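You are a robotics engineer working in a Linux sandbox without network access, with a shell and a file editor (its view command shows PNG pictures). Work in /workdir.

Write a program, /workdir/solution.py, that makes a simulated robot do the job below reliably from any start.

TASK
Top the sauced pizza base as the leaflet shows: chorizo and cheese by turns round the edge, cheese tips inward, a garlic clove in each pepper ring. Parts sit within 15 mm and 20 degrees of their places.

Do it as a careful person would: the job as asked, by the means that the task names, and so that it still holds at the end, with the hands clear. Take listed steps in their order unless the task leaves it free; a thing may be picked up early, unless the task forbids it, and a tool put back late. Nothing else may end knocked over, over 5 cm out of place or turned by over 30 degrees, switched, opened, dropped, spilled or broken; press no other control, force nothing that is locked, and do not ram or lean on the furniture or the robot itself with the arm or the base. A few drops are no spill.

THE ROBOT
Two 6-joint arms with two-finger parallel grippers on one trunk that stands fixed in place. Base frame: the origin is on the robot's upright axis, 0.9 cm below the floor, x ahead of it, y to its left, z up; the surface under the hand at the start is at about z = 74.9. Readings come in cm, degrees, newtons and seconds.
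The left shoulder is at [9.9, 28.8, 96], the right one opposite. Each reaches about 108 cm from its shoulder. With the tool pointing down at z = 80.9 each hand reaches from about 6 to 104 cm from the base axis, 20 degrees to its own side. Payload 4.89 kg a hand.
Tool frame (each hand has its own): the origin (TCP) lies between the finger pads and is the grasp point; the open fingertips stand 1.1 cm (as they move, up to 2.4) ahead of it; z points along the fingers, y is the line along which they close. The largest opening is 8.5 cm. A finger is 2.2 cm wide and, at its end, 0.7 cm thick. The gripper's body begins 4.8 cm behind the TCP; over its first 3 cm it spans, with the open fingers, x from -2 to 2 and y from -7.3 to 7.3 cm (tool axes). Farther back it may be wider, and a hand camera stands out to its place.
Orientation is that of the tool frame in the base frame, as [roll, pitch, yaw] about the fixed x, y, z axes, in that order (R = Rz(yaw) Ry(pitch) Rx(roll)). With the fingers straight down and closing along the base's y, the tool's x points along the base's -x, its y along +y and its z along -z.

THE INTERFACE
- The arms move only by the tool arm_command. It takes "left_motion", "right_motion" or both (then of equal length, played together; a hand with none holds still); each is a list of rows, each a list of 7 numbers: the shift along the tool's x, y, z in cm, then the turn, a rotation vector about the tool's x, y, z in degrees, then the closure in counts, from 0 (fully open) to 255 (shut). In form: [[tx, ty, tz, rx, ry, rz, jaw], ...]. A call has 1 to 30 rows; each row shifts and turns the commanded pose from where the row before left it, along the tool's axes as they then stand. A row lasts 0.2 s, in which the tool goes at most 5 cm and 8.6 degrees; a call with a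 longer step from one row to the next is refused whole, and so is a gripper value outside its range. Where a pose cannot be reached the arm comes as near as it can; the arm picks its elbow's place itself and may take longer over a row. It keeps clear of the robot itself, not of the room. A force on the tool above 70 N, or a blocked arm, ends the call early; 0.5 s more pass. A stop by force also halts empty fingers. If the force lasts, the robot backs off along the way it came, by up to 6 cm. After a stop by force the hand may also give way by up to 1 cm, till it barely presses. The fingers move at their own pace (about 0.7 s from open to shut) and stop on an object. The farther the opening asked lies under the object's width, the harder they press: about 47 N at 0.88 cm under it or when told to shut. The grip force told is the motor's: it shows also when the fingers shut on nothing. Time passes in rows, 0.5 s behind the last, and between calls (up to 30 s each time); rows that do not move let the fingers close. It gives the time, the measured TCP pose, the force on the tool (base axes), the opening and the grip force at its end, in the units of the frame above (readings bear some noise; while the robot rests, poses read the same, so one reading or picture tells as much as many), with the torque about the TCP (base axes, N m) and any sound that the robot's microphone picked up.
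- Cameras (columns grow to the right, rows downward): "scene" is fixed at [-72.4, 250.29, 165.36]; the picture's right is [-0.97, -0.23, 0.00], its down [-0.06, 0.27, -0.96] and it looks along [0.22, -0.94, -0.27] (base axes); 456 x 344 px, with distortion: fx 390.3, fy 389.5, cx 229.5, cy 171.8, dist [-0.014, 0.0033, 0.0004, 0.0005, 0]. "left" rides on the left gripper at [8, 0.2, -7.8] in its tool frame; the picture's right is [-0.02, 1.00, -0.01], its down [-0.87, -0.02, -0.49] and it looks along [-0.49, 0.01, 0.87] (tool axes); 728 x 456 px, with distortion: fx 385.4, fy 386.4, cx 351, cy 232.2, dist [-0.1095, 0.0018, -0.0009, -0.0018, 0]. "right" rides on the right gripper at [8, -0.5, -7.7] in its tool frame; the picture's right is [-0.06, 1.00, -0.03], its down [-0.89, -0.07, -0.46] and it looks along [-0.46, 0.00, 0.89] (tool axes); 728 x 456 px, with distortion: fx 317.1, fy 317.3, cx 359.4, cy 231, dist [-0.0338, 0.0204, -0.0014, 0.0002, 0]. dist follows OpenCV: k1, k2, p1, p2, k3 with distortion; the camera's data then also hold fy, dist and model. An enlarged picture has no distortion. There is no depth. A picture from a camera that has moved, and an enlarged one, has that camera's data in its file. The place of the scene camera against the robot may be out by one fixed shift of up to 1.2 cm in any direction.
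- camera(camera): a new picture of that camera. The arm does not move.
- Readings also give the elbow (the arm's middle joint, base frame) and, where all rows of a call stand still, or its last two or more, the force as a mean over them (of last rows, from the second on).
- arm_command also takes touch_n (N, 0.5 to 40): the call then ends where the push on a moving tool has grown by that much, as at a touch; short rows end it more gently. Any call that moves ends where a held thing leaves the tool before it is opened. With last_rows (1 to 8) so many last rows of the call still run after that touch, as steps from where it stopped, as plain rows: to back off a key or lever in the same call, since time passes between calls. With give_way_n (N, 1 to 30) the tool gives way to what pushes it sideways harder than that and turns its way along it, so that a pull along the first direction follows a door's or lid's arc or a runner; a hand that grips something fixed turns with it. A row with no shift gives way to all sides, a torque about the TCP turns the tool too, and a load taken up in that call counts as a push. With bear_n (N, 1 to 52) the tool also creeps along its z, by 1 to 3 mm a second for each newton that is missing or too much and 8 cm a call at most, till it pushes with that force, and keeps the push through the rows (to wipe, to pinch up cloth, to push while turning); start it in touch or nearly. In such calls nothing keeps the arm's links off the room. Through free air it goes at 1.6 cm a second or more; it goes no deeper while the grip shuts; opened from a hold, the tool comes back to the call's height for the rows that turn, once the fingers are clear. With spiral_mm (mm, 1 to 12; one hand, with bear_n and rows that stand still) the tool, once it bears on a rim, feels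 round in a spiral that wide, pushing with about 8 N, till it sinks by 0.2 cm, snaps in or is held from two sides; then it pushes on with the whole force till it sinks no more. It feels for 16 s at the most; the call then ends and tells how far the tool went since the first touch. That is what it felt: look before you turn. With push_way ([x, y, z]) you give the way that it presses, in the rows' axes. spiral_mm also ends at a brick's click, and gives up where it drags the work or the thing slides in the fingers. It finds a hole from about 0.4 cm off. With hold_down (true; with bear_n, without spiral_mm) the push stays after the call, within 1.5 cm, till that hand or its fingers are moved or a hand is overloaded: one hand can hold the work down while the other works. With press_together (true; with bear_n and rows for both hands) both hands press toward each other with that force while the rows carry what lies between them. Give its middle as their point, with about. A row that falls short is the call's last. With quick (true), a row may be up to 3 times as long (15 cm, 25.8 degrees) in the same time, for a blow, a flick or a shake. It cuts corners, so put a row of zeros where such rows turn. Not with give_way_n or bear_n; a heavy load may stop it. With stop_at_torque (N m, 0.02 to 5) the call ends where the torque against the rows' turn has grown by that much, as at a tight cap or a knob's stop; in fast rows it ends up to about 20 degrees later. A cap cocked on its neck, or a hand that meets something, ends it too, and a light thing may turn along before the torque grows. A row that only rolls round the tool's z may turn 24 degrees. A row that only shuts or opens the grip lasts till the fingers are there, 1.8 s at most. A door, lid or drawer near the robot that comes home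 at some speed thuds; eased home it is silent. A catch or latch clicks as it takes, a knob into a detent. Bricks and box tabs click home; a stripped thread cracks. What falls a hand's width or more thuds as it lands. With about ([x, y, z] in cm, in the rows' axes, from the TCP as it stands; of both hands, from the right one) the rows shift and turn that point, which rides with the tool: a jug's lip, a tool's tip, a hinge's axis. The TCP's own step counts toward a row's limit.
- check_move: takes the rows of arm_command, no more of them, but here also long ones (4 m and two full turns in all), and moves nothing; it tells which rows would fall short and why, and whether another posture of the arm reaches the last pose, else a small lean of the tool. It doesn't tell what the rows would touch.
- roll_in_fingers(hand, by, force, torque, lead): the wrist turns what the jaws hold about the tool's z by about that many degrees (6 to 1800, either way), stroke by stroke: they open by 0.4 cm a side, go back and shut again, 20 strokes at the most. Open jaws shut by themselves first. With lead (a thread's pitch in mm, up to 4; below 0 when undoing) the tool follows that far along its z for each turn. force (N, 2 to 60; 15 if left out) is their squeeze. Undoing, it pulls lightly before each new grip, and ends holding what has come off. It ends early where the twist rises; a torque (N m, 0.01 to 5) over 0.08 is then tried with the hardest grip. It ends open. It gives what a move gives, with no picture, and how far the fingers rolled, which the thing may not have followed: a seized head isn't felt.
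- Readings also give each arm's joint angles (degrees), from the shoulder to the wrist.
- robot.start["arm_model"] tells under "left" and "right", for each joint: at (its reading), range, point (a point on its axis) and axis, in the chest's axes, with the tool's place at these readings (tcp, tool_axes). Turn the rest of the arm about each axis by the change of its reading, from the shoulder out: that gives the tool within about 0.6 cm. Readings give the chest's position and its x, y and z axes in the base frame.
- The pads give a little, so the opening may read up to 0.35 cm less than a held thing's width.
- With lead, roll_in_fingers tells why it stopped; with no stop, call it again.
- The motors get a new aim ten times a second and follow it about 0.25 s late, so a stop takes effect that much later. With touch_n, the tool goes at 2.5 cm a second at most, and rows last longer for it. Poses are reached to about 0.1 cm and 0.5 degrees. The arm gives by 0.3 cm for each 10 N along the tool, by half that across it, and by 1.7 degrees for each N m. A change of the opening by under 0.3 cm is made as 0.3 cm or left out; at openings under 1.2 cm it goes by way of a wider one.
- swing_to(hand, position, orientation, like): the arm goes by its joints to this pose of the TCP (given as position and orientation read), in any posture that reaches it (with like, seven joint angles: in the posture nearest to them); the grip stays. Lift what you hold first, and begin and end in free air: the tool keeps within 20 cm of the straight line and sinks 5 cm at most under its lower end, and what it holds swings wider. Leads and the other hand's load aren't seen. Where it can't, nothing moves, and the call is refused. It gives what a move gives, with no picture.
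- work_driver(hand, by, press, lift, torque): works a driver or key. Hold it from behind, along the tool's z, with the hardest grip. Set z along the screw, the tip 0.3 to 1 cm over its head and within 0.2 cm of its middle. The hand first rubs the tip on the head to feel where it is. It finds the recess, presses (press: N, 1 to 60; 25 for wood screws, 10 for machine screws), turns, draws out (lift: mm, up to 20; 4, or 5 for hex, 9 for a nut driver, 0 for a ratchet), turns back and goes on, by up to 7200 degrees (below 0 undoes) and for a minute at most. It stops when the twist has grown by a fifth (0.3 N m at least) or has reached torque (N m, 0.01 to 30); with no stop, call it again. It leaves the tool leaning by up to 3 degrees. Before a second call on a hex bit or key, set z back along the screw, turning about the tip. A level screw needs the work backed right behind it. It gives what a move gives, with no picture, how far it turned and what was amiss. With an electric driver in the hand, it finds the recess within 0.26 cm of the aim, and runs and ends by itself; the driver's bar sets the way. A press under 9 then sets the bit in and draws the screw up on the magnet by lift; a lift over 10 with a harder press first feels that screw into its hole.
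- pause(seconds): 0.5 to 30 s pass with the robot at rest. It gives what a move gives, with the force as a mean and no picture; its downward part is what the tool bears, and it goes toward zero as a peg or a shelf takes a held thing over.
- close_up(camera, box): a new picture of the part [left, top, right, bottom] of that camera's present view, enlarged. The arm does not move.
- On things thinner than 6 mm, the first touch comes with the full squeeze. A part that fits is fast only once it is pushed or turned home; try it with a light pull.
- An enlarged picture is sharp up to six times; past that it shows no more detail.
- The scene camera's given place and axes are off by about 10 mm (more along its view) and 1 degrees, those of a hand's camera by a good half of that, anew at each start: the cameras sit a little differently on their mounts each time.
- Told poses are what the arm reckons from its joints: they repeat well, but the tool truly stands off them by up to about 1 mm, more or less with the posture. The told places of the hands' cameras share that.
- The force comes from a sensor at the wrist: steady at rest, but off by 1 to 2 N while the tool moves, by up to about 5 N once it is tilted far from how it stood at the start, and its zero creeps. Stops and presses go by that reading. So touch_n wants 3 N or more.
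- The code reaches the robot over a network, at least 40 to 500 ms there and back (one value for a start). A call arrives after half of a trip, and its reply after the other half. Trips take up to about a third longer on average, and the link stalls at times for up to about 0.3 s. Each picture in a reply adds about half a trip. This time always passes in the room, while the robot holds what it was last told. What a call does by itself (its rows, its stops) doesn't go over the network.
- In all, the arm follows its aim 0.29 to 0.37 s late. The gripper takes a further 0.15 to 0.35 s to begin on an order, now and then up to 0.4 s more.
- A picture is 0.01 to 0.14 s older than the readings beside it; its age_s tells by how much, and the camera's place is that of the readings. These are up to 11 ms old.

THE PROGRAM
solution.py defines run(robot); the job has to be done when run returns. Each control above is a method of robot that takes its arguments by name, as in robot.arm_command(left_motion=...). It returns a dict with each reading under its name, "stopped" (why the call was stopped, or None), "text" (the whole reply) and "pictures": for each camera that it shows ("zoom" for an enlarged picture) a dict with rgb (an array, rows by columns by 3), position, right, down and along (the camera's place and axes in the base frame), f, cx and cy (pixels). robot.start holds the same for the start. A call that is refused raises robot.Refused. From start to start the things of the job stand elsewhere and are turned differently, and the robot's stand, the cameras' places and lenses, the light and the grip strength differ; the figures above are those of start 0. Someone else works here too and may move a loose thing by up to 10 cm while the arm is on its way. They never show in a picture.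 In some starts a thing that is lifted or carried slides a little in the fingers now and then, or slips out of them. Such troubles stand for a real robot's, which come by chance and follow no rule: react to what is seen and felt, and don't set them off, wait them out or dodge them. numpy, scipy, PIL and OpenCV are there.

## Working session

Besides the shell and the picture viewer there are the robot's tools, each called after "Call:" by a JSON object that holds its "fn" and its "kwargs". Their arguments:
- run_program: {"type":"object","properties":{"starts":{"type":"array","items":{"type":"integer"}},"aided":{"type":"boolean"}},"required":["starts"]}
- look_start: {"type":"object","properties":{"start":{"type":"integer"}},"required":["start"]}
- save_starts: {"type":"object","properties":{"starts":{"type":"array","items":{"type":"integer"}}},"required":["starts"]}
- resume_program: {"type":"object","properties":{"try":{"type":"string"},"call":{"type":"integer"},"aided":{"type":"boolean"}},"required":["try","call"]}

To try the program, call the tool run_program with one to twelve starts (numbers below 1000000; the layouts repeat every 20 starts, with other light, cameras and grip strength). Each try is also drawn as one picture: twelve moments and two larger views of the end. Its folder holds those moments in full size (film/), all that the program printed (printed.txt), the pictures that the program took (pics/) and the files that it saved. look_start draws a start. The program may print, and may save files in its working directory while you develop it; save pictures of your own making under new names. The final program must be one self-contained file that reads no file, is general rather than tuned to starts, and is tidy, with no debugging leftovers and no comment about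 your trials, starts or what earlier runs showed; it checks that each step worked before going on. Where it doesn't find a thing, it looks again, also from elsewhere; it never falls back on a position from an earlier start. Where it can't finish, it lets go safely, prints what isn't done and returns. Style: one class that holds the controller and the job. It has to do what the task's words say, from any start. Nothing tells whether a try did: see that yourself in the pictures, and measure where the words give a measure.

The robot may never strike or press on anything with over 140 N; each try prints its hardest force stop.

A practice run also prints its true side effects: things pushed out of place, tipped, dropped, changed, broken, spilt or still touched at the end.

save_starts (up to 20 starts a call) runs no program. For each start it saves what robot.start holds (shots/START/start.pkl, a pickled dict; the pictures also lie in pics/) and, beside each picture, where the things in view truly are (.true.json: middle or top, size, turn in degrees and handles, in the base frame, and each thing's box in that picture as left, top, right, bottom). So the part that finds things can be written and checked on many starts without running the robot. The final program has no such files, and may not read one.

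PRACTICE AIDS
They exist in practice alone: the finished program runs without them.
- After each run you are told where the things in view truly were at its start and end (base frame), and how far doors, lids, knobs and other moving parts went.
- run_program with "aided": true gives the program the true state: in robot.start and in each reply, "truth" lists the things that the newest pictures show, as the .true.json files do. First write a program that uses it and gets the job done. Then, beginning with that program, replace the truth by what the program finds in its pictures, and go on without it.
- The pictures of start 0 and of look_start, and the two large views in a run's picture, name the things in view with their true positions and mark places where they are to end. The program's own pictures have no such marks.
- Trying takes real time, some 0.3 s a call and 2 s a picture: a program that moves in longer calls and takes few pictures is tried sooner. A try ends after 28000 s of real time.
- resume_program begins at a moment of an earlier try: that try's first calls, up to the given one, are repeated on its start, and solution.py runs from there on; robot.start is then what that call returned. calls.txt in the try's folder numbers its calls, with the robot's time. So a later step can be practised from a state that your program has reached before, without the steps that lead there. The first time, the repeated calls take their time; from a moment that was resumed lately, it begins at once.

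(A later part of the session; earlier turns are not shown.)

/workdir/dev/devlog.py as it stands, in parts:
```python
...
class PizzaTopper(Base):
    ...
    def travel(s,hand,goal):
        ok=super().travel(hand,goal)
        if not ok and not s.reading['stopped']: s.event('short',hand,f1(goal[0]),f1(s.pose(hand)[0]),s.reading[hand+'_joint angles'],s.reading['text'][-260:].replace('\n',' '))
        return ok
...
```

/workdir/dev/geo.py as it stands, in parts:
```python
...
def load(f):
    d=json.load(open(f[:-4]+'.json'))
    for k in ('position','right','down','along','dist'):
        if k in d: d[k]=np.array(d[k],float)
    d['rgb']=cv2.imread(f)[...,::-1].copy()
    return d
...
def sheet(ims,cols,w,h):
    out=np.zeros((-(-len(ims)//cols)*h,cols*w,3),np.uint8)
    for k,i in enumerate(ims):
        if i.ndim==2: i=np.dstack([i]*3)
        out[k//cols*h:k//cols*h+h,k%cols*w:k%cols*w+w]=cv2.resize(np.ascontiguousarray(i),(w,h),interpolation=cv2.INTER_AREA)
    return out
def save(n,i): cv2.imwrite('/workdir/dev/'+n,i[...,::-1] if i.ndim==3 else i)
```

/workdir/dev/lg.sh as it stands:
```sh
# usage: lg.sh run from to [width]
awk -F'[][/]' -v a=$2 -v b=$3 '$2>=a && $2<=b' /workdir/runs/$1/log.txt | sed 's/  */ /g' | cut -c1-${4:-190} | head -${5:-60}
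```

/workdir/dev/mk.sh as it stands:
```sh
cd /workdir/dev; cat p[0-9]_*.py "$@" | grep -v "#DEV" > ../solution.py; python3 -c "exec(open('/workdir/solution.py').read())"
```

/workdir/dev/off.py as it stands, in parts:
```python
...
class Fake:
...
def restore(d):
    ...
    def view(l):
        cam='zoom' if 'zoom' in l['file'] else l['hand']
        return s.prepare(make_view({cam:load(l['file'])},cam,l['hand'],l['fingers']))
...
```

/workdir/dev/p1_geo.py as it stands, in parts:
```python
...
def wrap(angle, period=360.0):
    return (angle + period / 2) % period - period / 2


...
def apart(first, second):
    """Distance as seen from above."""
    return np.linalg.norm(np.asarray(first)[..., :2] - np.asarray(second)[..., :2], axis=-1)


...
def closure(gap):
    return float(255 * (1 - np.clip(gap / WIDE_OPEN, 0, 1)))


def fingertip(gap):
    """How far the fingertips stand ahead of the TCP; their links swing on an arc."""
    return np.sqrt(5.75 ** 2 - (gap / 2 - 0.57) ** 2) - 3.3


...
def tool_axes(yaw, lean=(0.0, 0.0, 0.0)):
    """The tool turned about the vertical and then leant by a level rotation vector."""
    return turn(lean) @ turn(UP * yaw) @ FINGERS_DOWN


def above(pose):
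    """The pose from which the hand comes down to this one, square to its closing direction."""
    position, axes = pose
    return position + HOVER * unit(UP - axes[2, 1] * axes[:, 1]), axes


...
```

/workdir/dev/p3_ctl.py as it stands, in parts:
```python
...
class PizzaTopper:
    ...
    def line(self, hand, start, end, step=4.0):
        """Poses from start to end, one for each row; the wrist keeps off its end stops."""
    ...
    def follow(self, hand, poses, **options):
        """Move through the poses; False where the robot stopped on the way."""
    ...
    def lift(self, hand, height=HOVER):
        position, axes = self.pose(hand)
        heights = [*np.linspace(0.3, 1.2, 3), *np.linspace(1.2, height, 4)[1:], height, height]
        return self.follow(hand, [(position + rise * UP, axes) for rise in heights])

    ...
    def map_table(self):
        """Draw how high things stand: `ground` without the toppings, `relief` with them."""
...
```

Call:
{"fn": "run_program", "kwargs": {"starts": [19,16,12,15], "aided": true}}

```text
start 19: the program ran to its end; ended at 1270 s after 610 calls; force stops 0; side effects: none; picture: runs/024_start19/film.png
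truly, at the start (base frame, cm): chorizo slice middle [56.1, 17.7, 75.1], turned -30.0 degrees; sheep cheese piece middle [60.3, 1.9, 75.1], turned 115.0 degrees; chorizo slice middle [69.9, 24.4, 76.3], turned 87.0 degrees; sheep cheese piece middle [71.4, -45.6, 75.1], turned -3.0 degrees; chorizo slice middle [62.7, 34.5, 75.1], turned -99.0 degrees; sheep cheese piece middle [60.1, -11.0, 75.1], turned -16.0 degrees; chorizo slice middle [78.7, 41.3, 76.3], turned 58.0 degrees; sheep cheese piece middle [68.2, -36.6, 76.3], turned -85.0 degrees; chorizo slice middle [56.7, 36.4, 75.1], turned -25.0 degrees; sheep cheese piece middle [104.2, -30.1, 75.1], turned -22.0 degrees; chorizo slice middle [78.4, 50.6, 75.1], turned 168.0 degrees; sheep cheese piece middle [64.8, -25.6, 76.3], turned 122.0 degrees; yellow pepper ring middle [81.5, -23.0, 76.3], turned 140.0 degrees; garlic clove middle [103.3, 40.9, 75.3], turned -45.0 degrees; green pepper ring middle [85.8, 40.2, 76.3], turned -115.0 degrees; garlic clove middle [95.2, -13.4, 75.3], turned -138.0 degrees
truly, at the end (base frame, cm): chorizo slice middle [56.6, 18.2, 75.1], turned -30.0 degrees; sheep cheese piece middle [60.3, 1.9, 75.1], turned 115.0 degrees; chorizo slice middle [69.9, 24.4, 76.3], turned 87.0 degrees; sheep cheese piece middle [71.4, -45.6, 75.1], turned -3.0 degrees; chorizo slice middle [62.6, 34.5, 75.1], turned -100.0 degrees; sheep cheese piece middle [60.1, -11.0, 75.1], turned -16.0 degrees; chorizo slice middle [78.9, 42.9, 76.3], turned 55.0 degrees; sheep cheese piece middle [68.2, -36.6, 76.3], turned -85.0 degrees; chorizo slice middle [56.7, 36.4, 75.1], turned -25.0 degrees; sheep cheese piece middle [104.2, -30.1, 75.1], turned -22.0 degrees; chorizo slice middle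 [78.7, 51.8, 75.1], turned 167.0 degrees; sheep cheese piece middle [64.8, -25.6, 76.3], turned 122.0 degrees; yellow pepper ring middle [81.5, -23.0, 76.3], turned 140.0 degrees; garlic clove middle [103.3, 40.9, 75.3], turned -45.0 degrees; green pepper ring middle [85.8, 40.2, 76.3], turned -115.0 degrees; garlic clove middle [95.2, -13.4, 75.3], turned -138.0 degrees

start 16: the program ran to its end; ended at 1893 s after 739 calls; force stops 0; side effects: none; picture: runs/024_start16/film.png
truly, at the start (base frame, cm): chorizo slice middle [85.7, 41.4, 75.1], turned 116.0 degrees; sheep cheese piece middle [84.1, -27.5, 75.2], turned -54.0 degrees; chorizo slice middle [47.0, 43.2, 74.0], turned -112.0 degrees; sheep cheese piece middle [81.9, -36.1, 74.0], turned -73.0 degrees; chorizo slice middle [83.8, 32.2, 75.1], turned -109.0 degrees; sheep cheese piece middle [48.7, -9.3, 74.0], turned 70.0 degrees; chorizo slice middle [51.1, 30.6, 74.0], turned 74.0 degrees; sheep cheese piece middle [99.3, -21.2, 74.0], turned -66.0 degrees; chorizo slice middle [58.1, 29.4, 75.1], turned 150.0 degrees; sheep cheese piece middle [104.4, -13.0, 74.0], turned 38.0 degrees; chorizo slice middle [65.2, 45.4, 75.1], turned 92.0 degrees; sheep cheese piece middle [72.6, -37.3, 74.0], turned -120.0 degrees; green pepper ring middle [78.4, -14.0, 75.2], turned 119.0 degrees; garlic clove middle [83.5, 46.4, 75.3], turned -9.0 degrees; yellow pepper ring middle [75.8, 46.5, 75.2], turned -99.0 degrees; garlic clove middle [82.5, -8.1, 75.3], turned -20.0 degrees
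truly, at the end (base frame, cm): chorizo slice middle [85.7, 41.4, 75.1], turned 116.0 degrees; sheep cheese piece middle [84.1, -27.5, 75.2], turned -54.0 degrees; chorizo slice middle [47.0, 43.4, 74.0], turned -109.0 degrees; sheep cheese piece middle [81.9, -36.1, 74.0], turned -73.0 degrees; chorizo slice middle [83.8, 33.2, 75.1], turned -105.0 degrees; sheep cheese piece middle [48.7, -9.3, 74.0], turned 70.0 degrees; chorizo slice middle [51.0, 31.0, 74.0], turned 78.0 degrees; sheep cheese piece middle [99.3, -21.2, 74.0], turned -66.0 degrees; chorizo slice middle [58.1, 29.4, 75.1], turned 150.0 degrees; chorizo slice middle [65.3, 45.8, 75.1], turned 93.0 degrees; sheep cheese piece middle [72.6, -37.3, 74.0], turned -120.0 degrees; green pepper ring middle [78.4, -14.0, 75.2], turned 119.0 degrees; garlic clove middle [83.5, 46.4, 75.3], turned -9.0 degrees; yellow pepper ring middle [75.8, 46.5, 75.2], turned -99.0 degrees; garlic clove middle [82.5, -8.1, 75.3], turned -20.0 degrees; green pepper ring middle [79.0, -20.7, 75.2], turned 46.0 degrees

start 12: the program ran to its end; ended at 1356 s after 673 calls; force stops 0; side effects: none; picture: runs/024_start12/film.png
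truly, at the start (base frame, cm): chorizo slice middle [43.9, 20.2, 74.8], turned 120.0 degrees; sheep cheese piece middle [53.8, -29.3, 74.9], turned 52.0 degrees; chorizo slice middle [51.3, 25.1, 74.8], turned 4.0 degrees; sheep cheese piece middle [52.9, -14.2, 74.9], turned -26.0 degrees; chorizo slice middle [83.4, 38.8, 76.1], turned 155.0 degrees; sheep cheese piece middle [75.2, -11.3, 74.9], turned 108.0 degrees; chorizo slice middle [51.4, 41.5, 74.8], turned 31.0 degrees; sheep cheese piece middle [51.8, 9.0, 74.9], turned -180.0 degrees; chorizo slice middle [68.6, 26.2, 76.1], turned -121.0 degrees; sheep cheese piece middle [54.6, -7.5, 74.9], turned 11.0 degrees; chorizo slice middle [80.5, 24.0, 75.5], turned 32.0 degrees; sheep cheese piece middle [68.9, -35.6, 76.1], turned -123.0 degrees; green pepper ring middle [70.2, 41.3, 76.1], turned -15.0 degrees; garlic clove middle [93.0, 42.1, 75.0], turned -34.0 degrees; green pepper ring middle [74.3, 30.0, 76.1], turned -11.0 degrees; garlic clove middle [81.2, 29.8, 76.3], turned -112.0 degrees
truly, at the end (base frame, cm): chorizo slice middle [44.4, 20.6, 74.8], turned 121.0 degrees; sheep cheese piece middle [53.8, -29.3, 74.9], turned 52.0 degrees; chorizo slice middle [41.5, 24.9, 74.8], turned 5.0 degrees; sheep cheese piece middle [52.9, -14.2, 74.9], turned -26.0 degrees; chorizo slice middle [83.5, 38.6, 76.1], turned 161.0 degrees; sheep cheese piece middle [75.2, -11.3, 74.9], turned 108.0 degrees; chorizo slice middle [51.4, 40.9, 74.8], turned 32.0 degrees; sheep cheese piece middle [51.8, 9.0, 74.9], turned -180.0 degrees; chorizo slice middle [68.6, 26.2, 76.1], turned -121.0 degrees; sheep cheese piece middle [54.6, -7.5, 74.9], turned 11.0 degrees; chorizo slice middle [80.5, 24.0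, 75.5], turned 32.0 degrees; sheep cheese piece middle [68.9, -35.6, 76.1], turned -123.0 degrees; green pepper ring middle [70.2, 41.3, 76.1], turned -15.0 degrees; garlic clove middle [93.0, 42.1, 75.0], turned -34.0 degrees; yellow pepper ring middle [79.8, -19.6, 76.1], turned 32.0 degrees; green pepper ring middle [74.3, 30.0, 76.1], turned -11.0 degrees

start 15: the program ran to its end; ended at 1575 s after 754 calls; force stops 0; side effects: none; picture: runs/024_start15/film.png
truly, at the start (base frame, cm): chorizo slice middle [71.3, 24.1, 75.2], turned -109.0 degrees; sheep cheese piece middle [78.9, -25.0, 75.3], turned 28.0 degrees; chorizo slice middle [58.5, 3.3, 73.9], turned -68.0 degrees; sheep cheese piece middle [77.8, -48.5, 74.0], turned 170.0 degrees; chorizo slice middle [76.3, 36.1, 75.2], turned 32.0 degrees; sheep cheese piece middle [66.5, -31.8, 75.3], turned -68.0 degrees; chorizo slice middle [53.8, 20.8, 73.9], turned -25.0 degrees; sheep cheese piece middle [58.3, -18.4, 74.0], turned -131.0 degrees; chorizo slice middle [55.6, 11.2, 73.9], turned -158.0 degrees; sheep cheese piece middle [106.9, -25.7, 74.0], turned -110.0 degrees; chorizo slice middle [57.0, -10.3, 73.9], turned 102.0 degrees; sheep cheese piece middle [85.7, -38.5, 75.3], turned 135.0 degrees; green pepper ring middle [83.4, 28.4, 75.3], turned -1.0 degrees; garlic clove middle [88.9, 42.4, 74.1], turned 152.0 degrees; yellow pepper ring middle [80.3, 20.7, 75.3], turned -49.0 degrees; garlic clove middle [90.4, -23.0, 75.4], turned -32.0 degrees
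truly, at the end (base frame, cm): chorizo slice middle [71.3, 24.1, 75.2], turned -109.0 degrees; chorizo slice middle [58.7, 4.9, 73.9], turned -62.0 degrees; sheep cheese piece middle [77.8, -48.5, 74.0], turned 170.0 degrees; chorizo slice middle [76.3, 37.2, 75.2], turned 34.0 degrees; sheep cheese piece middle [66.5, -31.8, 75.3], turned -68.0 degrees; chorizo slice middle [53.8, 21.7, 73.9], turned -25.0 degrees; sheep cheese piece middle [58.3, -18.4, 74.0], turned -131.0 degrees; chorizo slice middle [55.7, 11.5, 73.9], turned -157.0 degrees; sheep cheese piece middle [106.9, -25.7, 74.0], turned -110.0 degrees; chorizo slice middle [57.0, -10.3, 73.9], turned 102.0 degrees; sheep cheese piece middle [85.7, -38.5, 75.3], turned 135.0 degrees; green pepper ring middle [83.4, 28.4, 75.3], turned -1.0 degrees; garlic clove middle [88.9, 42.4, 74.1], turned 152.0 degrees; yellow pepper ring middle [80.3, 20.7, 75.3], turned -49.0 degrees; garlic clove middle [90.4, -23.0, 75.4], turned -32.0 degrees; green pepper ring middle [84.3, -20.4, 75.3], turned -144.0 degrees
```

```bash
cd /workdir/runs; python3 - <<'E'
import pickle,numpy as np
for d in ('024_start19','024_start16','024_start12','024_start15'):
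    R=pickle.load(open(d+'/rec.pkl','rb')); med=np.median([a['dt'] for a in R])
    print(d,len(R),'w %.2f'%R[0]['w'])
    for lo in np.arange(.04,.16,.02):
        r=[a for a in R if lo<=a['u']<lo+.02]
        if r: print('  u %.2f n %d held %d stopped %d tilt>5 %d F %.2f comp %.2f..%.2f maxdt %.1f'%(lo,len(r),sum(a['lift']>3.5 for a in r),sum(not a['ok'] for a in r),sum(a['tilt']>5 for a in r),np.mean([a['F'] for a in r]),min(a['w']-a['gap'] for a in r),max(a['w']-a['gap'] for a in r),max(a['dt']-med for a in r)))
    print('  bad',' '.join('j%d u%.2f c%.2f lift%.1f t%d%s|'%(a['j'],a['u'],a['w']-a['gap'],a['lift'],a['tilt'],'' if a['ok'] else ' S') for a in R if a['lift']<4.2 or not a['ok'] or a['tilt']>5))
E
```

```text
024_start19 99 w 3.35
  u 0.04 n 20 held 16 stopped 0 tilt>5 0 F 0.42 comp -0.01..0.08 maxdt 0.3
  u 0.06 n 22 held 21 stopped 0 tilt>5 0 F 0.50 comp -0.01..0.11 maxdt 0.4
  u 0.08 n 26 held 25 stopped 0 tilt>5 0 F 0.55 comp 0.02..0.11 maxdt 0.3
  u 0.10 n 18 held 18 stopped 0 tilt>5 0 F 0.68 comp 0.02..0.11 maxdt 0.2
  u 0.12 n 10 held 10 stopped 0 tilt>5 0 F 0.69 comp 0.08..0.11 maxdt 0.3
  u 0.14 n 3 held 2 stopped 1 tilt>5 0 F 0.80 comp 0.08..0.14 maxdt 0.1
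  bad j0 u0.05 c-0.01 lift0.0 t0| j0 u0.09 c0.02 lift0.0 t0| j0 u0.05 c0.02 lift0.0 t0| j1 u0.06 c0.02 lift0.0 t0| j1 u0.05 c-0.01 lift0.0 t0| j2 u0.04 c0.02 lift0.0 t0| j3 u0.15 c0.14 lift-9.0 t0 S|
024_start16 120 w 3.35
  u 0.04 n 25 held 18 stopped 0 tilt>5 0 F 0.46 comp -0.01..0.06 maxdt 0.4
  u 0.06 n 26 held 24 stopped 0 tilt>5 0 F 0.62 comp 0.04..0.11 maxdt 0.3
  u 0.08 n 32 held 31 stopped 0 tilt>5 0 F 0.67 comp 0.04..0.11 maxdt 0.4
  u 0.10 n 22 held 22 stopped 0 tilt>5 0 F 0.65 comp 0.04..0.11 maxdt 0.2
  u 0.12 n 11 held 11 stopped 0 tilt>5 0 F 0.63 comp 0.06..0.16 maxdt 0.4
  u 0.14 n 4 held 4 stopped 0 tilt>5 0 F 0.62 comp 0.11..0.16 maxdt 0.1
  bad j0 u0.06 c0.04 lift0.0 t0| j0 u0.04 c-0.01 lift0.0 t0| j1 u0.08 c0.04 lift0.0 t0| j1 u0.05 c0.04 lift0.0 t0| j1 u0.07 c0.04 lift0.0 t0| j2 u0.06 c0.04 lift0.0 t0| j2 u0.04 c-0.01 lift0.0 t0| j3 u0.05 c0.04 lift0.0 t0| j3 u0.05 c0.04 lift0.0 t0| j3 u0.06 c-0.01 lift0.0 t0|
024_start12 108 w 3.72
  u 0.04 n 22 held 13 stopped 0 tilt>5 0 F 0.43 comp 0.01..0.05 maxdt 0.0
  u 0.06 n 23 held 19 stopped 0 tilt>5 0 F 0.55 comp 0.01..0.08 maxdt 0.2
  u 0.08 n 29 held 27 stopped 0 tilt>5 0 F 0.60 comp 0.01..0.12 maxdt 0.2
  u 0.10 n 20 held 20 stopped 0 tilt>5 0 F 0.74 comp 0.05..0.12 maxdt 0.2
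  u 0.12 n 10 held 10 stopped 0 tilt>5 0 F 0.75 comp 0.05..0.15 maxdt 0.0
  u 0.14 n 4 held 3 stopped 1 tilt>5 0 F 0.95 comp 0.08..0.32 maxdt 0.1
  bad j0 u0.05 c0.05 lift0.0 t0| j0 u0.05 c0.01 lift0.0 t0| j0 u0.05 c0.01 lift0.0 t0| j1 u0.06 c0.01 lift0.0 t0| j1 u0.06 c0.01 lift0.0 t0| j1 u0.05 c0.01 lift0.0 t0| j1 u0.09 c0.05 lift0.0 t0| j1 u0.08 c0.05 lift0.0 t0| j2 u0.06 c0.05 lift0.0 t0| j2 u0.07 c0.05 lift0.0 t0| j2 u0.06 c0.05 lift0.0 t0| j2 u0.05 c0.05 lift0.0 t0| j3 u0.05 c0.05 lift0.0 t0| j3 u0.05 c0.05 lift0.0 t0| j3 u0.05 c0.01 lift0.0 t0| j3 u0.16 c0.32 lift-9.0 t0 S|
024_start15 120 w 3.66
  u 0.04 n 25 held 16 stopped 0 tilt>5 0 F 0.31 comp -0.02..0.10 maxdt 0.3
  u 0.06 n 26 held 21 stopped 0 tilt>5 0 F 0.49 comp -0.02..0.10 maxdt 0.2
  u 0.08 n 32 held 26 stopped 0 tilt>5 0 F 0.48 comp 0.02..0.10 maxdt 0.0
  u 0.10 n 22 held 18 stopped 0 tilt>5 0 F 0.61 comp 0.02..0.10 maxdt 0.2
  u 0.12 n 11 held 11 stopped 0 tilt>5 0 F 0.95 comp 0.02..0.26 maxdt 0.2
  u 0.14 n 4 held 3 stopped 0 tilt>5 0 F 0.30 comp 0.14..0.18 maxdt 0.6
  bad j0 u0.05 c0.02 lift0.0 t0| j1 u0.06 c0.02 lift0.0 t0| j1 u0.05 c-0.02 lift0.0 t0| j2 u0.07 c0.06 lift0.0 t0| j2 u0.05 c0.02 lift0.0 t0| j3 u0.15 c0.18 lift0.0 t0| j3 u0.05 c0.10 lift0.0 t0| j3 u0.11 c0.10 lift0.0 t0| j3 u0.09 c0.10 lift0.0 t0| j3 u0.09 c0.10 lift0.0 t0| j3 u0.09 c0.10 lift0.0 t0| j3 u0.07 c0.10 lift0.0 t0| j3 u0.12 c0.10 lift0.0 t0| j3 u0.05 c0.10 lift0.0 t0| j3 u0.05 c0.06 lift0.0 t0| j3 u0.05 c0.06 lift0.0 t0| j3 u0.11 c0.06 lift0.0 t0| j3 u0.07 c0.06 lift0.0 t0| j3 u0.06 c0.06 lift0.0 t0| j3 u0.06 c0.06 lift0.0 t0| j3 u0.07 c0.06 lift0.0 t0| j3 u0.10 c0.06 lift0.0 t0| j3 u0.10 c0.06 lift0.0 t0| j3 u0.10 c0.06 lift0.0 t0| j3 u0.10 c0.06 lift0.0 t0|
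```

```bash
cd /workdir
cd dev; sh lg.sh 019_start2 156 300 150 200 | grep -v "fit level 2\|PIZZA" | head -75
```

```text
[157/66] fit thorough 2 garlic (92.1 -36.6 73.9) d (0.02 0.07 0.00) yaw 132 (0) tilt 0 score 0.48 roll 0 true-me (-0.00 0.06 0.05) yaw -0 tilt 0
[157/66] PLAN garlic right to 0.0 cost 102 grasp 59 dir 60 w 1.77 rooms 0.65 0.30 leans 30 30 t 2.7
[160/67] fit level 1 garlic (92.1 -36.7 73.9) d (0.02 -0.10 0.00) yaw 130 (-2) tilt 0 score 0.42 roll 0 true-me (-0.02 0.15 0.05) yaw 2 tilt 0
[164/67] gap ask 1.29 got 1.41 F 5.4
[165/67] holds True F 5.2
[167/67] holds True F 5.6
[173/69] fit level 1 garlic (68.3 -9.5 75.2) d (-0.19 0.23 0.00) yaw -30 (-17) tilt 0 score 0.46 roll 0 true-me (0.05 -0.03 -0.00) yaw 1 tilt 0
[177/71] fit thorough 2 garlic (68.4 -9.5 75.2) d (0.04 -0.03 0.00) yaw -29 (0) tilt 0 score 0.51 roll 0 true-me (0.01 -0.00 -0.00) yaw 0 tilt 0
[177/71] !! off garlic
[181/73] fit thorough 2 garlic (68.4 -9.5 75.2) d (0.00 -0.02 0.00) yaw -29 (0) tilt 0 score 0.51 roll 0 true-me (0.01 0.02 -0.00) yaw 0 tilt 0
[181/73] PLAN garlic right to 90.0 cost 57 grasp 9 dir 90 w 1.45 rooms 0.30 0.45 leans 30 30 t 2.0
[183/74] fit level 1 garlic (68.3 -9.5 75.2) d (-0.04 0.04 0.00) yaw -29 (-0) tilt 0 score 0.42 roll 0 true-me (0.05 -0.02 -0.00) yaw 0 tilt 0
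[185/74] lower left 0.15 (-1.4 -0.1 2.1)
[186/74] gap ask 1.28 got 1.36 F 1.5
[187/74] holds True F 1.5
[188/74] holds False F 0.8
[188/74] !! lost garlic (65.4 -5.0 82.1)
[189/74] INSPECT
[193/76] !! search
[226/92] STOCK che(61,-28)0.73 cho(82,21)0.71 che(71,-50)0.69 che(32,-36)0.68 che(41,-20)0.68 che(43,-32)0.67 che(65,-56)0.64 cho(78,36)0.63 cho(78,16
[230/94] fit thorough 2 garlic (66.8 -4.9 75.2) d (-0.01 0.31 0.00) yaw 71 (8) tilt 0 score 0.38 roll 83 true-me (0.01 -0.09 0.10) yaw -0 tilt 83
[230/94] !! roll False
[230/94] PLAN garlic left to REST cost 138 grasp 75 dir 90 w 1.45 rooms 1.30 1.30 leans 0 0 t 2.4
[232/95] fit level 1 garlic (66.8 -5.2 75.2) d (0.04 -0.32 0.00) yaw 64 (-8) tilt 0 score 0.37 roll 83 true-me (-0.03 0.22 0.10) yaw 7 tilt 83
[238/95] holds False F 0.1
[238/95] !! lost garlic (66.7 -5.0 82.5)
[239/95] STOP stopped in row 19 (left hand): the force on the tool changed by as much as was asked; the commanded pose now lies on the row's line, as 
[239/95] lower left 0.19 (-0.2 1.0 1.4)
[246/97] fit thorough 2 garlic (66.8 -5.1 75.2) d (-0.03 -0.14 0.00) yaw 65 (-6) tilt 0 score 0.41 roll 83 true-me (0.04 -0.05 0.10) yaw -2 tilt 83
[246/97] !! roll False
[246/97] PLAN garlic left to REST cost 178 grasp 75 dir 90 w 1.45 rooms 1.30 1.30 leans 0 0 t 2.2
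[248/98] fit level 1 garlic (66.7 -5.1 75.2) d (-0.10 -0.09 0.00) yaw 65 (-0) tilt 0 score 0.35 roll 83 true-me (0.14 0.04 0.10) yaw -2 tilt 83
[252/98] gap ask 0.93 got 0.88 F 1.1
[254/98] holds False F 0.2
[254/98] !! lost garlic (66.7 -5.2 82.5)
[255/98] STOP stopped in row 19 (left hand): the force on the tool changed by as much as was asked; the commanded pose now lies on the row's line, as 
[255/98] lower left 0.26 (0.2 1.8 1.6)
[255/98] !! touch
[262/100] fit thorough 2 garlic (66.7 -5.1 75.2) d (-0.05 -0.07 0.00) yaw 59 (-7) tilt 0 score 0.39 roll 83 true-me (-0.01 -0.08 0.10) yaw -3 tilt 83
[262/100] !! roll False
[262/100] PLAN garlic left to REST cost 159 grasp 96 dir 75 w 1.57 rooms 1.30 1.30 leans 0 0 t 2.0
[264/101] fit level 1 garlic (66.8 -5.1 75.2) d (0.06 0.01 0.00) yaw 58 (-0) tilt 0 score 0.37 roll 83 true-me (-0.08 -0.09 0.10) yaw -2 tilt 83
[270/101] holds False F 0.0
[270/101] !! lost garlic (66.6 -5.2 82.5)
[271/101] STOP stopped in row 19 (left hand): the force on the tool changed by as much as was asked; the commanded pose now lies on the row's line, as
[271/101] lower left 0.24 (-0.4 1.1 1.7)
[278/103] fit thorough 2 garlic (66.6 -5.1 75.2) d (-0.10 -0.01 0.00) yaw 36 (-23) tilt 0 score 0.42 roll 83 true-me (-0.02 -0.07 0.10) yaw 2 tilt 83
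[278/103] !! roll False
[278/103] PLAN garlic left to REST cost 159 grasp 96 dir 75 w 1.57 rooms 1.30 1.30 leans 0 0 t 2.2
[280/104] fit level 1 garlic (66.7 -5.1 75.2) d (0.08 0.04 0.00) yaw 43 (7) tilt 0 score 0.41 roll 83 true-me (-0.10 -0.11 0.10) yaw -5 tilt 83
[286/104] holds False F 0.0
[286/104] !! lost garlic (66.6 -5.1 82.5)
[287/104] lower left 0.15 (0.4 1.1 2.9)
[294/106] fit thorough 2 garlic (66.6 -5.1 75.2) d (-0.00 0.00 0.00) yaw 12 (-24) tilt 0 score 0.40 roll 83 true-me (0.08 -0.07 0.10) yaw 0 tilt 83
[294/106] !! roll False
[294/106] PLAN garlic left to REST cost 158 grasp 96 dir 75 w 1.57 rooms 1.30 1.30 leans 0 0 t 2.3
[296/107] fit level 1 garlic (66.8 -5.2 75.2) d (0.14 -0.06 0.00) yaw 13 (1) tilt 0 score 0.37 roll 83 true-me (-0.05 -0.01 0.10) yaw -1 tilt 83
```

```bash
cd /workdir/dev; sh lg.sh 019_start10 94 112 150; sh lg.sh 019_start10 188 275 160 200 | grep -v "fit level 2\|PIZZA" | head -60
```

```text
[95/41] fit thorough 2 yellow ring (80.3 -45.8 76.4) d (0.00 -0.01 0.00) yaw -109 (-2) tilt 0 score 0.56 true-me (-0.13 -0.07 -0.03) yaw -1 tilt 0
[95/41] PLAN yellow ring right to 0.0 cost 1 grasp 0 dir 45 w 2.45 rooms 1.30 1.30 leans 0 0 t 0.0
[97/42] fit level 1 yellow ring (80.3 -45.8 76.4) d (-0.03 -0.00 0.00) yaw -108 (1) tilt 0 score 0.56 true-me (-0.10 -0.07 -0.03) yaw -2 tilt 0
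[101/43] fit level 1 yellow ring (79.8 -45.8 80.9) d (-0.46 0.08 0.00) yaw -134 (-24) tilt 0 score 0.39 true-me (0.50 -0.11 -0.39) yaw 22 tilt 0
[101/43] holds True F 0.0
[103/44] fit level 1 yellow ring (79.8 -13.0 81.1) d (-0.56 0.05 0.00) yaw -129 (-12) tilt 0 score 0.38 true-me (0.59 -0.10 -0.44) yaw 9 tilt 0
[103/44] holds True F 0.1
[105/45] STOP stopped in row 19 (right hand): the force on the tool changed by as much as was asked; the commanded pose now lies on the row's line, as
[105/45] lower left 0.36 (-1.2 0.0 0.5)
[105/45] !! touch
[109/46] fit level 1 yellow ring (80.5 -13.1 76.5) d (0.07 0.03 0.00) yaw -29 (-2) tilt 0 score 0.62 true-me (-0.09 -0.09 -0.02) yaw -2 tilt 0
[109/46] INSPECT
[191/76] fit thorough 2 garlic (86.1 -38.9 76.6) d (-0.07 -0.01 0.00) yaw 83 (0) tilt 0 score 0.55 roll 0 true-me (-0.12 0.06 -0.08) yaw 0 tilt 0
[191/76] PLAN garlic right to 90.0 cost 28 grasp 0 dir 90 w 1.50 rooms 1.30 0.30 leans 0 0 t 0.1
[193/77] fit level 1 garlic (86.0 -38.9 76.6) d (-0.08 -0.01 0.00) yaw 84 (1) tilt 0 score 0.53 roll 0 true-me (-0.04 0.08 -0.08) yaw -1 tilt 0
[196/77] gap ask 1.33 got 1.49 F 8.1
[197/77] holds True F 8.0
[198/77] holds True F 7.1
[204/79] fit level 1 garlic (78.7 -7.2 76.7) d (0.05 -0.25 0.00) yaw 51 (-12) tilt 0 score 0.23 roll 0 true-me (-0.01 0.13 0.02) yaw 14 tilt 0
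[208/81] fit thorough 2 garlic (78.3 -7.5 76.7) d (-0.33 -0.54 0.00) yaw -160 (138) tilt 0 score 0.33 roll -174 true-me (0.37 0.41 0.02) yaw -135 tilt 0
[208/81] !! off garlic
[212/83] fit thorough 2 garlic (78.3 -7.5 76.7) d (-0.01 0.02 0.00) yaw -158 (2) tilt 0 score 0.31 roll -174 true-me (0.38 0.39 0.02) yaw -137 tilt 0
[212/83] !! roll False
[212/83] PLAN garlic right to REST cost 136 grasp 9 dir 90 w 1.50 rooms 0.15 0.65 leans 30 30 t 1.5
[214/84] fit level 1 garlic (78.6 -7.0 76.7) d (0.28 0.52 0.00) yaw -150 (8) tilt 0 score 0.00 roll -174 true-me (0.10 -0.13 0.02) yaw -145 tilt 0
[214/84] !! doubt garlic
[218/86] fit thorough 2 garlic (78.2 -7.5 76.7) d (-0.10 -0.03 0.00) yaw -165 (-7) tilt 0 score 0.31 roll -174 true-me (0.48 0.43 0.02) yaw -130 tilt 0
[218/86] !! roll False
[218/86] PLAN garlic right to REST cost 141 grasp 79 dir 90 w 1.50 rooms 1.30 1.30 leans 0 0 t 1.5
[221/86] lower left -0.09 (-0.2 -0.3 0.9)
[224/86] STOP stopped in row 2 (right hand): the held thing left the tool; the commanded pose is now the measured one
[224/86] gap ask 0.71 got 1.52 F 0.9
[225/86] holds False F 0.1
[225/86] !! lost garlic (78.2 -7.5 84.0)
[226/86] STOP stopped in row 19 (right hand): the force on the tool changed by as much as was asked; the commanded pose now lies on the row's line, as far
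[226/86] lower left 0.18 (-0.5 -1.2 0.5)
[233/88] fit thorough 2 garlic (78.8 -7.2 76.7) d (0.54 0.34 0.00) yaw 57 (-139) tilt 0 score 0.39 roll 0 true-me (-0.06 -0.01 0.02) yaw 1 tilt 0
[238/90] fit thorough 2 garlic (83.6 16.9 76.6) d (-0.01 0.11 0.00) yaw -61 (-1) tilt 0 score 0.47 roll 0 true-me (-0.10 -0.16 -0.08) yaw 1 tilt 0
[238/90] PLAN garlic left to 270.0 cost 28 grasp 0 dir 90 w 1.50 rooms 1.30 0.30 leans 0 0 t 0.1
[240/91] fit level 1 garlic (83.6 16.8 76.6) d (-0.01 -0.02 0.00) yaw -60 (1) tilt 0 score 0.47 roll 0 true-me (-0.09 -0.13 -0.08) yaw 0 tilt 0
[243/91] STOP stopped in row 2 (left hand): the held thing left the tool; the commanded pose is now the measured one
[243/91] gap ask 1.33 got 2.11 F 1.8
[244/91] holds True F 5.7
[245/91] holds True F 5.0
[247/92] STOP stopped in row 19 (left hand): the force on the tool changed by as much as was asked; the commanded pose now lies on the row's line, as far 
[247/92] lower left 0.05 (-0.1 0.4 0.4)
[251/93] fit level 1 garlic (74.4 -15.1 76.7) d (-0.00 -0.08 0.00) yaw -115 (3) tilt 0 score 0.44 roll 0 true-me (-0.14 0.01 0.02) yaw -1 tilt 0
[251/93] INSPECT
[259/97] fit thorough 2 green ring (78.9 -8.8 77.4) d (0.28 -1.88 0.87) yaw 97 (41) tilt 29 score 0.40 true-me (-0.04 -0.85 0.20) yaw -2 tilt 5
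[259/97] !! off green ring
[263/99] fit thorough 2 chorizo (70.3 36.9 75.2) d (0.07 -0.01 0.00) yaw 35 (4) tilt 0 score 0.70 true-me (-0.13 -0.06 0.02) yaw -4 tilt 0
[263/99] PLAN chorizo left to 180.0 cost 0 grasp 0 dir 60 w 3.72 rooms 1.30 1.30 leans 0 0 t 0.5
[265/100] fit level 1 chorizo (70.3 36.9 75.2) d (-0.02 0.05 0.00) yaw 45 (-5) tilt 0 score 0.76 true-me (-0.11 -0.11 0.02) yaw 1 tilt 0
[267/100] lower left -0.10 (-0.2 0.0 0.3)
[268/100] gap ask 3.52 got 3.60 F 3.7
[269/100] holds True F 3.8
[270/100] holds True F 4.0
```

```bash
cd /workdir/dev; cat t23.py; sh mk.sh devlog.py; python3 t23.py 019_start10:78,79,81,83,86
```

```text
from off import *
# usage: run:i,j,k ...
ims=[]
for a in sys.argv[1:]:
    run,idx=a.split(':'); s=restore('/workdir/runs/'+run)
    for i in map(int,idx.split(',')):
        p=[f[3] for f in s.fits if i in f[1]][-1]; r=2.2 if p.kind=='garlic' else 4
        v=s.view(s.log[i]); 
        im=cv2.resize(draw(v,p,s.pizza.scale,r),(260,260),interpolation=cv2.INTER_CUBIC)
        cv2.putText(im,'%s %d s%.2f r%.0f'%(run[9:],i,p.score,p.roll),(2,14),0,.5,(255,255,0)); ims.append(im)
save('t.png',sheet(ims,6,260,260))
```

View /workdir/dev/t.png

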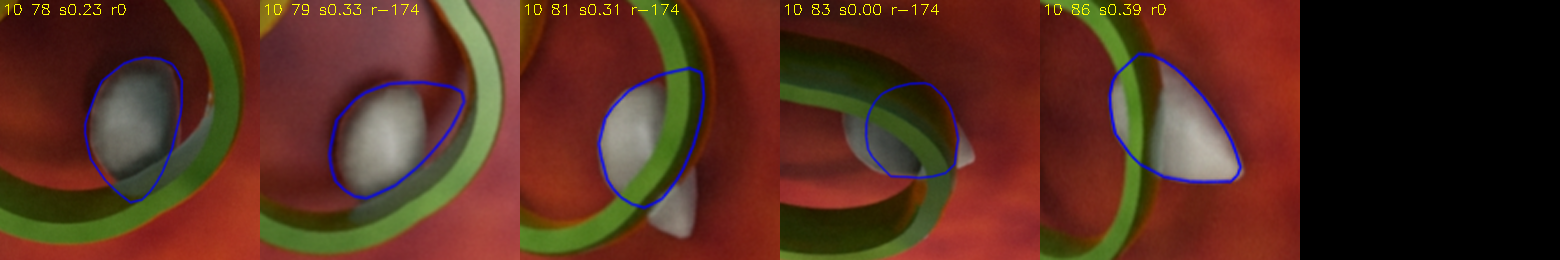

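```bash
cd /workdir/dev; sed -n '196,206p' ../runs/019_start10/calls.txt; sh lg.sh 019_start10 110 190 150 200 | grep "green\|PLAN\|STOP\|lower" | head -30; cat mos.py; python3 mos.py 019_start10 77 81
```

```text
196 470.8 s arm_command
197 473.4 s arm_command
198 476.6 s arm_command
199 477.0 s camera
200 482.3 s arm_command
201 484.3 s arm_command
202 486.9 s arm_command
203 488.8 s arm_command
204 489.3 s close_up
205 491.7 s arm_command
206 492.2 s close_up
[118/50] fit thorough 2 green ring (85.7 32.7 75.2) d (0.13 0.03 0.00) yaw 136 (1) tilt 0 score 0.59 true-me (-0.13 -0.08 0.07) yaw -0 tilt 0
[118/50] PLAN green ring left to 270.0 cost 1 grasp 0 dir 135 w 2.45 rooms 1.30 1.30 leans 0 0 t 0.0
[120/51] fit level 1 green ring (85.7 32.7 75.2) d (0.02 -0.01 0.00) yaw 136 (0) tilt 0 score 0.53 true-me (-0.15 -0.07 0.07) yaw -0 tilt 0
[124/52] fit level 1 green ring (85.7 32.9 79.6) d (0.09 0.16 0.00) yaw 127 (-9) tilt 0 score 0.34 true-me (-0.14 -0.19 0.07) yaw 7 tilt 0
[126/53] fit level 1 green ring (74.8 -15.0 81.1) d (0.17 0.00 0.00) yaw 54 (-8) tilt 0 score 0.41 true-me (-0.16 -0.06 0.03) yaw 7 tilt 0
[131/55] fit level 1 green ring (74.5 -15.2 76.5) d (0.13 -0.14 0.00) yaw 62 (-0) tilt 0 score 0.60 true-me (-0.10 0.08 -0.02) yaw -1 tilt 0
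[135/57] fit thorough 2 green ring (78.2 15.0 76.4) d (0.13 -0.19 0.00) yaw -14 (2) tilt 0 score 0.49 true-me (-0.08 0.04 -0.03) yaw -1 tilt 0
[135/57] PLAN green ring left to 90.0 cost 3 grasp 0 dir 135 w 2.45 rooms 1.30 1.30 leans 0 0 t 0.0
[137/58] fit level 1 green ring (78.1 15.2 76.4) d (-0.05 0.20 0.00) yaw -15 (-1) tilt 0 score 0.48 true-me (-0.03 -0.16 -0.03) yaw 0 tilt 0
[141/59] fit level 1 green ring (78.1 15.2 80.9) d (-0.11 0.22 0.00) yaw -33 (-18) tilt 0 score 0.35 true-me (0.12 -0.18 -0.10) yaw 13 tilt 0
[143/60] fit level 1 green ring (78.4 -6.8 81.1) d (-0.11 0.21 0.00) yaw 44 (-19) tilt 0 score 0.43 true-me (0.06 -0.19 -0.07) yaw 13 tilt 0
[148/62] fit level 1 green ring (78.8 -6.9 76.5) d (0.24 0.19 0.00) yaw 57 (-5) tilt 0 score 0.62 true-me (-0.15 -0.13 -0.02) yaw -1 tilt 0
[152/64] fit level 2 green ring (78.7 -7.0 76.5) d (-0.06 -0.11 0.00) yaw 57 (-0) tilt 0 score 0.67 true-me (-0.06 -0.03 -0.02) yaw -1 tilt 0
[152/64] fit level 2 green ring (74.4 -15.0 76.5) d (-0.03 0.14 0.00) yaw 151 (-1) tilt 0 score 0.68 true-me (-0.04 -0.08 -0.02) yaw 0 tilt 0
[156/66] PLAN garlic left to 180.0 cost 36 grasp 9 dir 90 w 1.50 rooms 0.65 0.45 leans 30 30 t 0.1
[174/71] PLAN garlic right to 0.0 cost 27 grasp 0 dir 90 w 1.50 rooms 1.30 0.30 leans 0 0 t 0.1
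from off import *
s=restore('/workdir/runs/'+sys.argv[1]); I=range(12) if len(sys.argv)<3 else range(int(sys.argv[2]),int(sys.argv[3]))
V=[s.view(s.log[i]) for i in I]; s.map_table()
for v in V: hide(v,leaflet_corners(s.leaflet),.3)
p,seen=mosaic(V,s.table+1,8); im=((np.exp(p)-15)*seen[...,None]).clip(0,255).astype(np.uint8)
e=cv2.Canny(((s.relief-s.table).clip(0,3.5)*70).astype(np.uint8),30,60); im[e>0]=(0,255,255); im[s.relief>s.table+50]=(80,0,80)
save('t.png',np.ascontiguousarray(im[::-1,::-1].transpose(1,0,2))); print(s.leaflet,s.pizza)
[95.73 -7.61 74.77 -1.84 43.86] namespace(centre=array([ 76.47, -11.05,  76.07]), scale=np.float64(1.0169551578546985), yaw=np.float64(-27.5))
```

```bash
cd /workdir/dev; cat off.py; python3 - <<'E'
from off import *
s=restore('/workdir/runs/019_start10')
ims=[cv2.resize(s.view(s.log[i]).rgb.astype(np.uint8),(520,326)) for i in (77,78,79,80)]
save('t.png',sheet(ims,2,520,326))
for i in (64,77,78,79,80,81,86):
    print(i,[(t['name'][:5],t['centre'],t['size'],t['yaw'],t['tilt']) for t in s.log[i]['truth'] if apart(t['centre'],(78.7,-7))<3])
E
```

```text
import sys,time,json,glob,pickle
from geo import load,loadrun,sheet,save
exec(''.join(open(f).read() for f in sorted(glob.glob('/workdir/dev/p[0-9]_*.py'))))
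np.set_printoptions(precision=2,suppress=True,linewidth=200)
NAME={'chorizo slice':'chorizo','sheep cheese piece':'cheese','garlic clove':'garlic','green pepper ring':'green ring','yellow pepper ring':'yellow ring'}
def yawof(p): return bearing(p.axes[:,0])
def tiltof(p): return np.degrees(np.arccos(np.clip(p.axes[2,2],-1,1)))
def yerr(p,t): return 0 if p.kind=='chorizo' else wrap(yawof(p)-t['yaw'],90 if p.kind in RINGS else 360)
class Fake:
    def __init__(s,n): s.start=pickle.load(open(f'/workdir/shots/{n%20}/start.pkl','rb'))
def restore(d):
    D=pickle.load(open(d+'/data.pkl','rb'))
    s=PizzaTopper(Fake(int(d.split('start')[-1])))
    for k,v in D.items(): setattr(s,k,v)
    fs=[f for f in sorted(glob.glob(d+'/pics/*.png'),key=lambda f:int(f.split('/')[-1].split('_')[0])) if '/000_' not in f]
    assert 0<=len(fs)-len(s.log)<2,(len(fs),len(s.log))
    for f,l in zip(fs,s.log): l['file']=f
    def view(l):
        cam='zoom' if 'zoom' in l['file'] else l['hand']
        return s.prepare(make_view({cam:load(l['file'])},cam,l['hand'],l['fingers']))
    s.view=view
    if 'zoom' not in s.grey or not s.grey['zoom'].any():
        s.grey['zoom']=np.zeros(3); loose,s.loose=s.loose,[]; places,s.places=s.places,[]; s.map_table(); s.loose=loose; s.places=places
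        L=[l for l in s.log if 'zoom' in l['file'] and l.get('P') is not None and apart(l['P'],s.pizza.centre)<1][:2]
        s.grey['zoom'][:]=s.grey['right']; s.balance([view(l) for l in L])
    return s
def put(s,hand,pose):
    s.reading=dict(s.reading); s.reading[hand+'_position']=pose[0]; s.reading[hand+'_orientation']=Rotation.from_matrix(pose[1]).as_euler('xyz',degrees=True)
def pieces(s): return [t for t in s.T if t['name'] in NAME]
def alltruth(s,d):
    "add pieces known from the saved start of the same layout"
    n=int(d.split('start')[-1])%20
    for f in glob.glob(f'/workdir/shots/{n}/pics/*.true.json'):
        J=json.load(open(f)); J=J if isinstance(J,list) else J.get('things',J)
        base=min(t['foot_top_z'][0] for t in J if t['tilt']==0) if J else 0
        for t in J:
            if not any(u['name']==t['name'] and apart(u['centre'],t['centre'])<1.5 for u in s.T): s.T.append(dict(t,other=True))
from multiprocessing import Pool
cv2.setNumThreads(1)
def pmap(f,ds):
    with Pool(2) as p: return p.map(f,ds,1)
RUNS=sorted(glob.glob('/workdir/runs/00[78]_*'))
def near(s,t): return [s.view(l) for l in s.log if l['tag']=='near' and apart(l['P'],t['centre'])<.1]
def draw(v,p,k,r=4.,col=(0,0,255),im=None):
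    im=v.rgb.astype(np.uint8) if im is None else im
    r_=getattr(p,'roll',0); ax=p.axes@turn((0,CLOVE_FACES.get(r_,0),0))@turn((r_,0,0)); mid=p.centre+ax[:,2]*EDGE_HEIGHT[p.kind]*k
    if p.kind=='garlic': parts=[mid+rims(p.kind,k,ax[None],(v.eye-mid)[None])[0][0]]
    else: b=body_points(p,k); n=len(b)//2; parts=[b[:n],b[n:]]
    for part in parts: cv2.polylines(im,[(project(v,part)*16).astype(np.int32)],True,col,1,cv2.LINE_AA,4)
    c=project(v,p.centre); h=int(r*v.focal[0]/np.linalg.norm(v.eye-p.centre))
    return cv2.getRectSubPix(im,(2*h,2*h),tuple(map(float,c)))
def setgrey(s):
    s.loose=[]; s.places=[]; s.map_table()
    grid=level_grid((40,-55,100,55),s.table,.5); bare=height_at(s.ground,grid)<s.table+.1
    for h in SIDE:
        c=[sample(s.view(l),grid) for l in s.log[:12] if l['hand']==h]
        s.grey[h]=np.median(np.vstack([log_colour(a)[b&bare] for a,b in c]),axis=0)

Q={}
64 [('green', [78.6, -7.0, 76.5], [5.5, 5.2, 0.9], 56.0, 0)]
77 [('green', [78.6, -7.0, 76.5], [5.5, 5.2, 0.9], 56.0, 0), ('garli', [78.8, -6.9, 81.1], [2.6, 1.5, 1.2], 63.0, 0)]
78 [('green', [78.8, -8.9, 77.5], [5.5, 5.2, 0.9], 99.0, 2), ('garli', [78.7, -7.1, 76.7], [2.6, 1.5, 1.2], 65.0, 0)]
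79 [('green', [78.8, -8.9, 77.5], [5.5, 5.2, 0.9], 99.0, 2), ('garli', [78.7, -7.1, 76.7], [2.6, 1.5, 1.2], 65.0, 0)]
80 [('green', [78.8, -8.9, 77.5], [5.5, 5.2, 0.9], 99.0, 2), ('garli', [78.7, -7.1, 76.7], [2.6, 1.5, 1.2], 65.0, 0)]
81 [('green', [78.8, -8.9, 77.5], [5.5, 5.2, 0.9], 99.0, 2), ('garli', [78.7, -7.1, 76.7], [2.6, 1.5, 1.2], 65.0, 0)]
86 [('green', [78.9, -9.7, 77.6], [5.5, 5.2, 0.9], 95.0, 5), ('garli', [78.7, -7.2, 76.7], [2.6, 1.5, 1.2], 58.0, 0)]
```

View /workdir/dev/t.png

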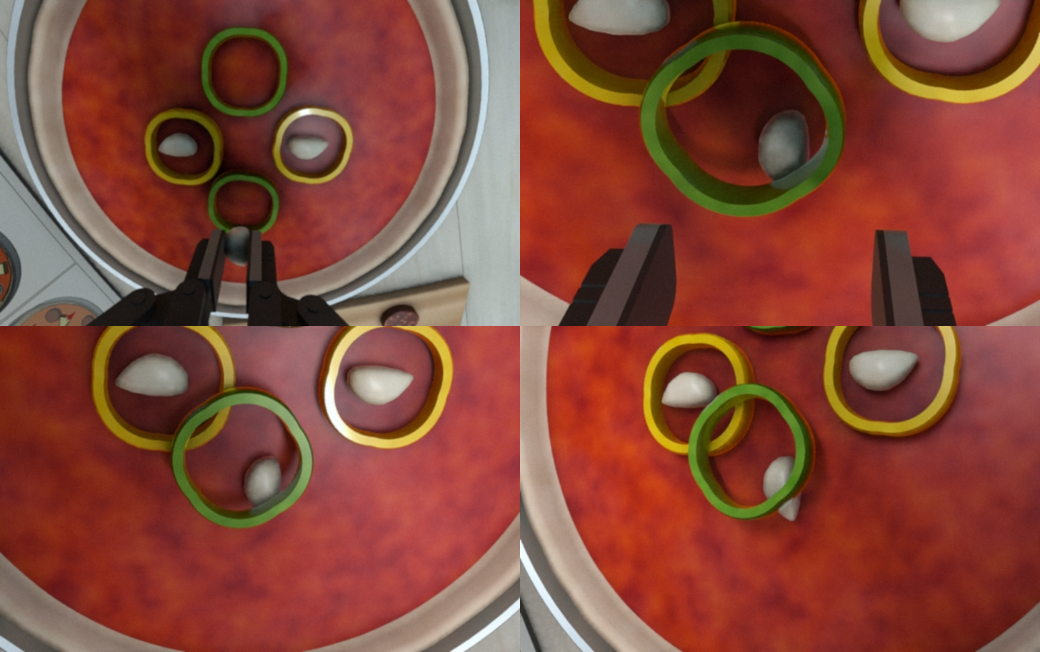

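```bash
cd /workdir/dev; cat > exp4.py <<'E'


import pickle
def run(robot):
    s=PizzaTopper(robot); out=open('log.txt','w'); rng=np.random.default_rng(1); rec=[]
    def say(*a): print(*a,file=out,flush=True)
    T=robot.start['truth']
    def free(t): return min(apart(t['centre'],u['centre']) for u in T if u is not t and max(u['size'])<8)
    s.table=min(t['foot_top_z'][0] for t in T); s.map_table(); s.relief+=4
    def cmd(rows,**k):
        t0=s.reading['clock']; s.reading=robot.arm_command(**{hand+'_motion':rows},**k) if rows else robot.pause(seconds=.5); r=s.reading
        return dict(dt=round(r['clock']-t0,2),gap=r[hand+'_finger_gap'],F=r[hand+'_grasp_force'],stop=bool(r['stopped']))
    name='garlic'
    t=sorted([t for t in T if name in t['name'] and t['tilt']<1 and t['centre'][0]<92 and abs(t['centre'][1])>25],key=lambda t:-free(t))[0]
    hand='right' if t['centre'][1]<10 else 'left'; w=t['size'][1]
    def pose(h): return (np.r_[t['centre'][:2],t['foot_top_z'][0]+h+fingertip(w-.15)],tool_axes(wrap(t['yaw'],180)))
    s.gap[hand]=w+1.3; s.travel(hand,above(pose(.2))); s.follow(hand,s.line(hand,s.pose(hand),pose(.2),1)+[pose(.2)]*2)
    a=cmd([[0]*6+[closure(w-.25)]]*2); say('first',t,a)
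    if a['F']>1: w=a['gap']
    for i in range(240):
        s.gap[hand]=w+rng.uniform(.6,1.3)
        cmd([[0]*6+[closure(s.gap[hand])]])
        if i%8==0:
            tr=[u for u in robot.close_up(camera=hand,box=[200,100,520,450])['truth'] if name in u['name'] and apart(u['centre'],t['centre'])<3]
            if not tr: say('gone'); break
            t=tr[0]
            if t['tilt']>3: say('tilt',t); break
            s.follow(hand,s.line(hand,s.pose(hand),pose(.2),1)+[pose(.2)]*2)
        u=rng.choice([.09,.09,.23]); d=rng.uniform(.15,.55)
        a=cmd([[0]*6+[closure(w-u)]]); c=closure(w+d)
        b=cmd([[0]*6+[c]]*2); e=cmd([[0,0,-.3,0,0,0,c],[0,0,.3,0,0,0,c]])
        rec.append(dict(u=u,d=d,w=w,a=a,b=b,e=e)); say(rec[-1])
    s.gap[hand]=w+1.3; s.lift(hand,8)
    pickle.dump(rec,open('rec.pkl','wb'))
E
sh mk.sh exp4.py
```

```text
(no output)
```

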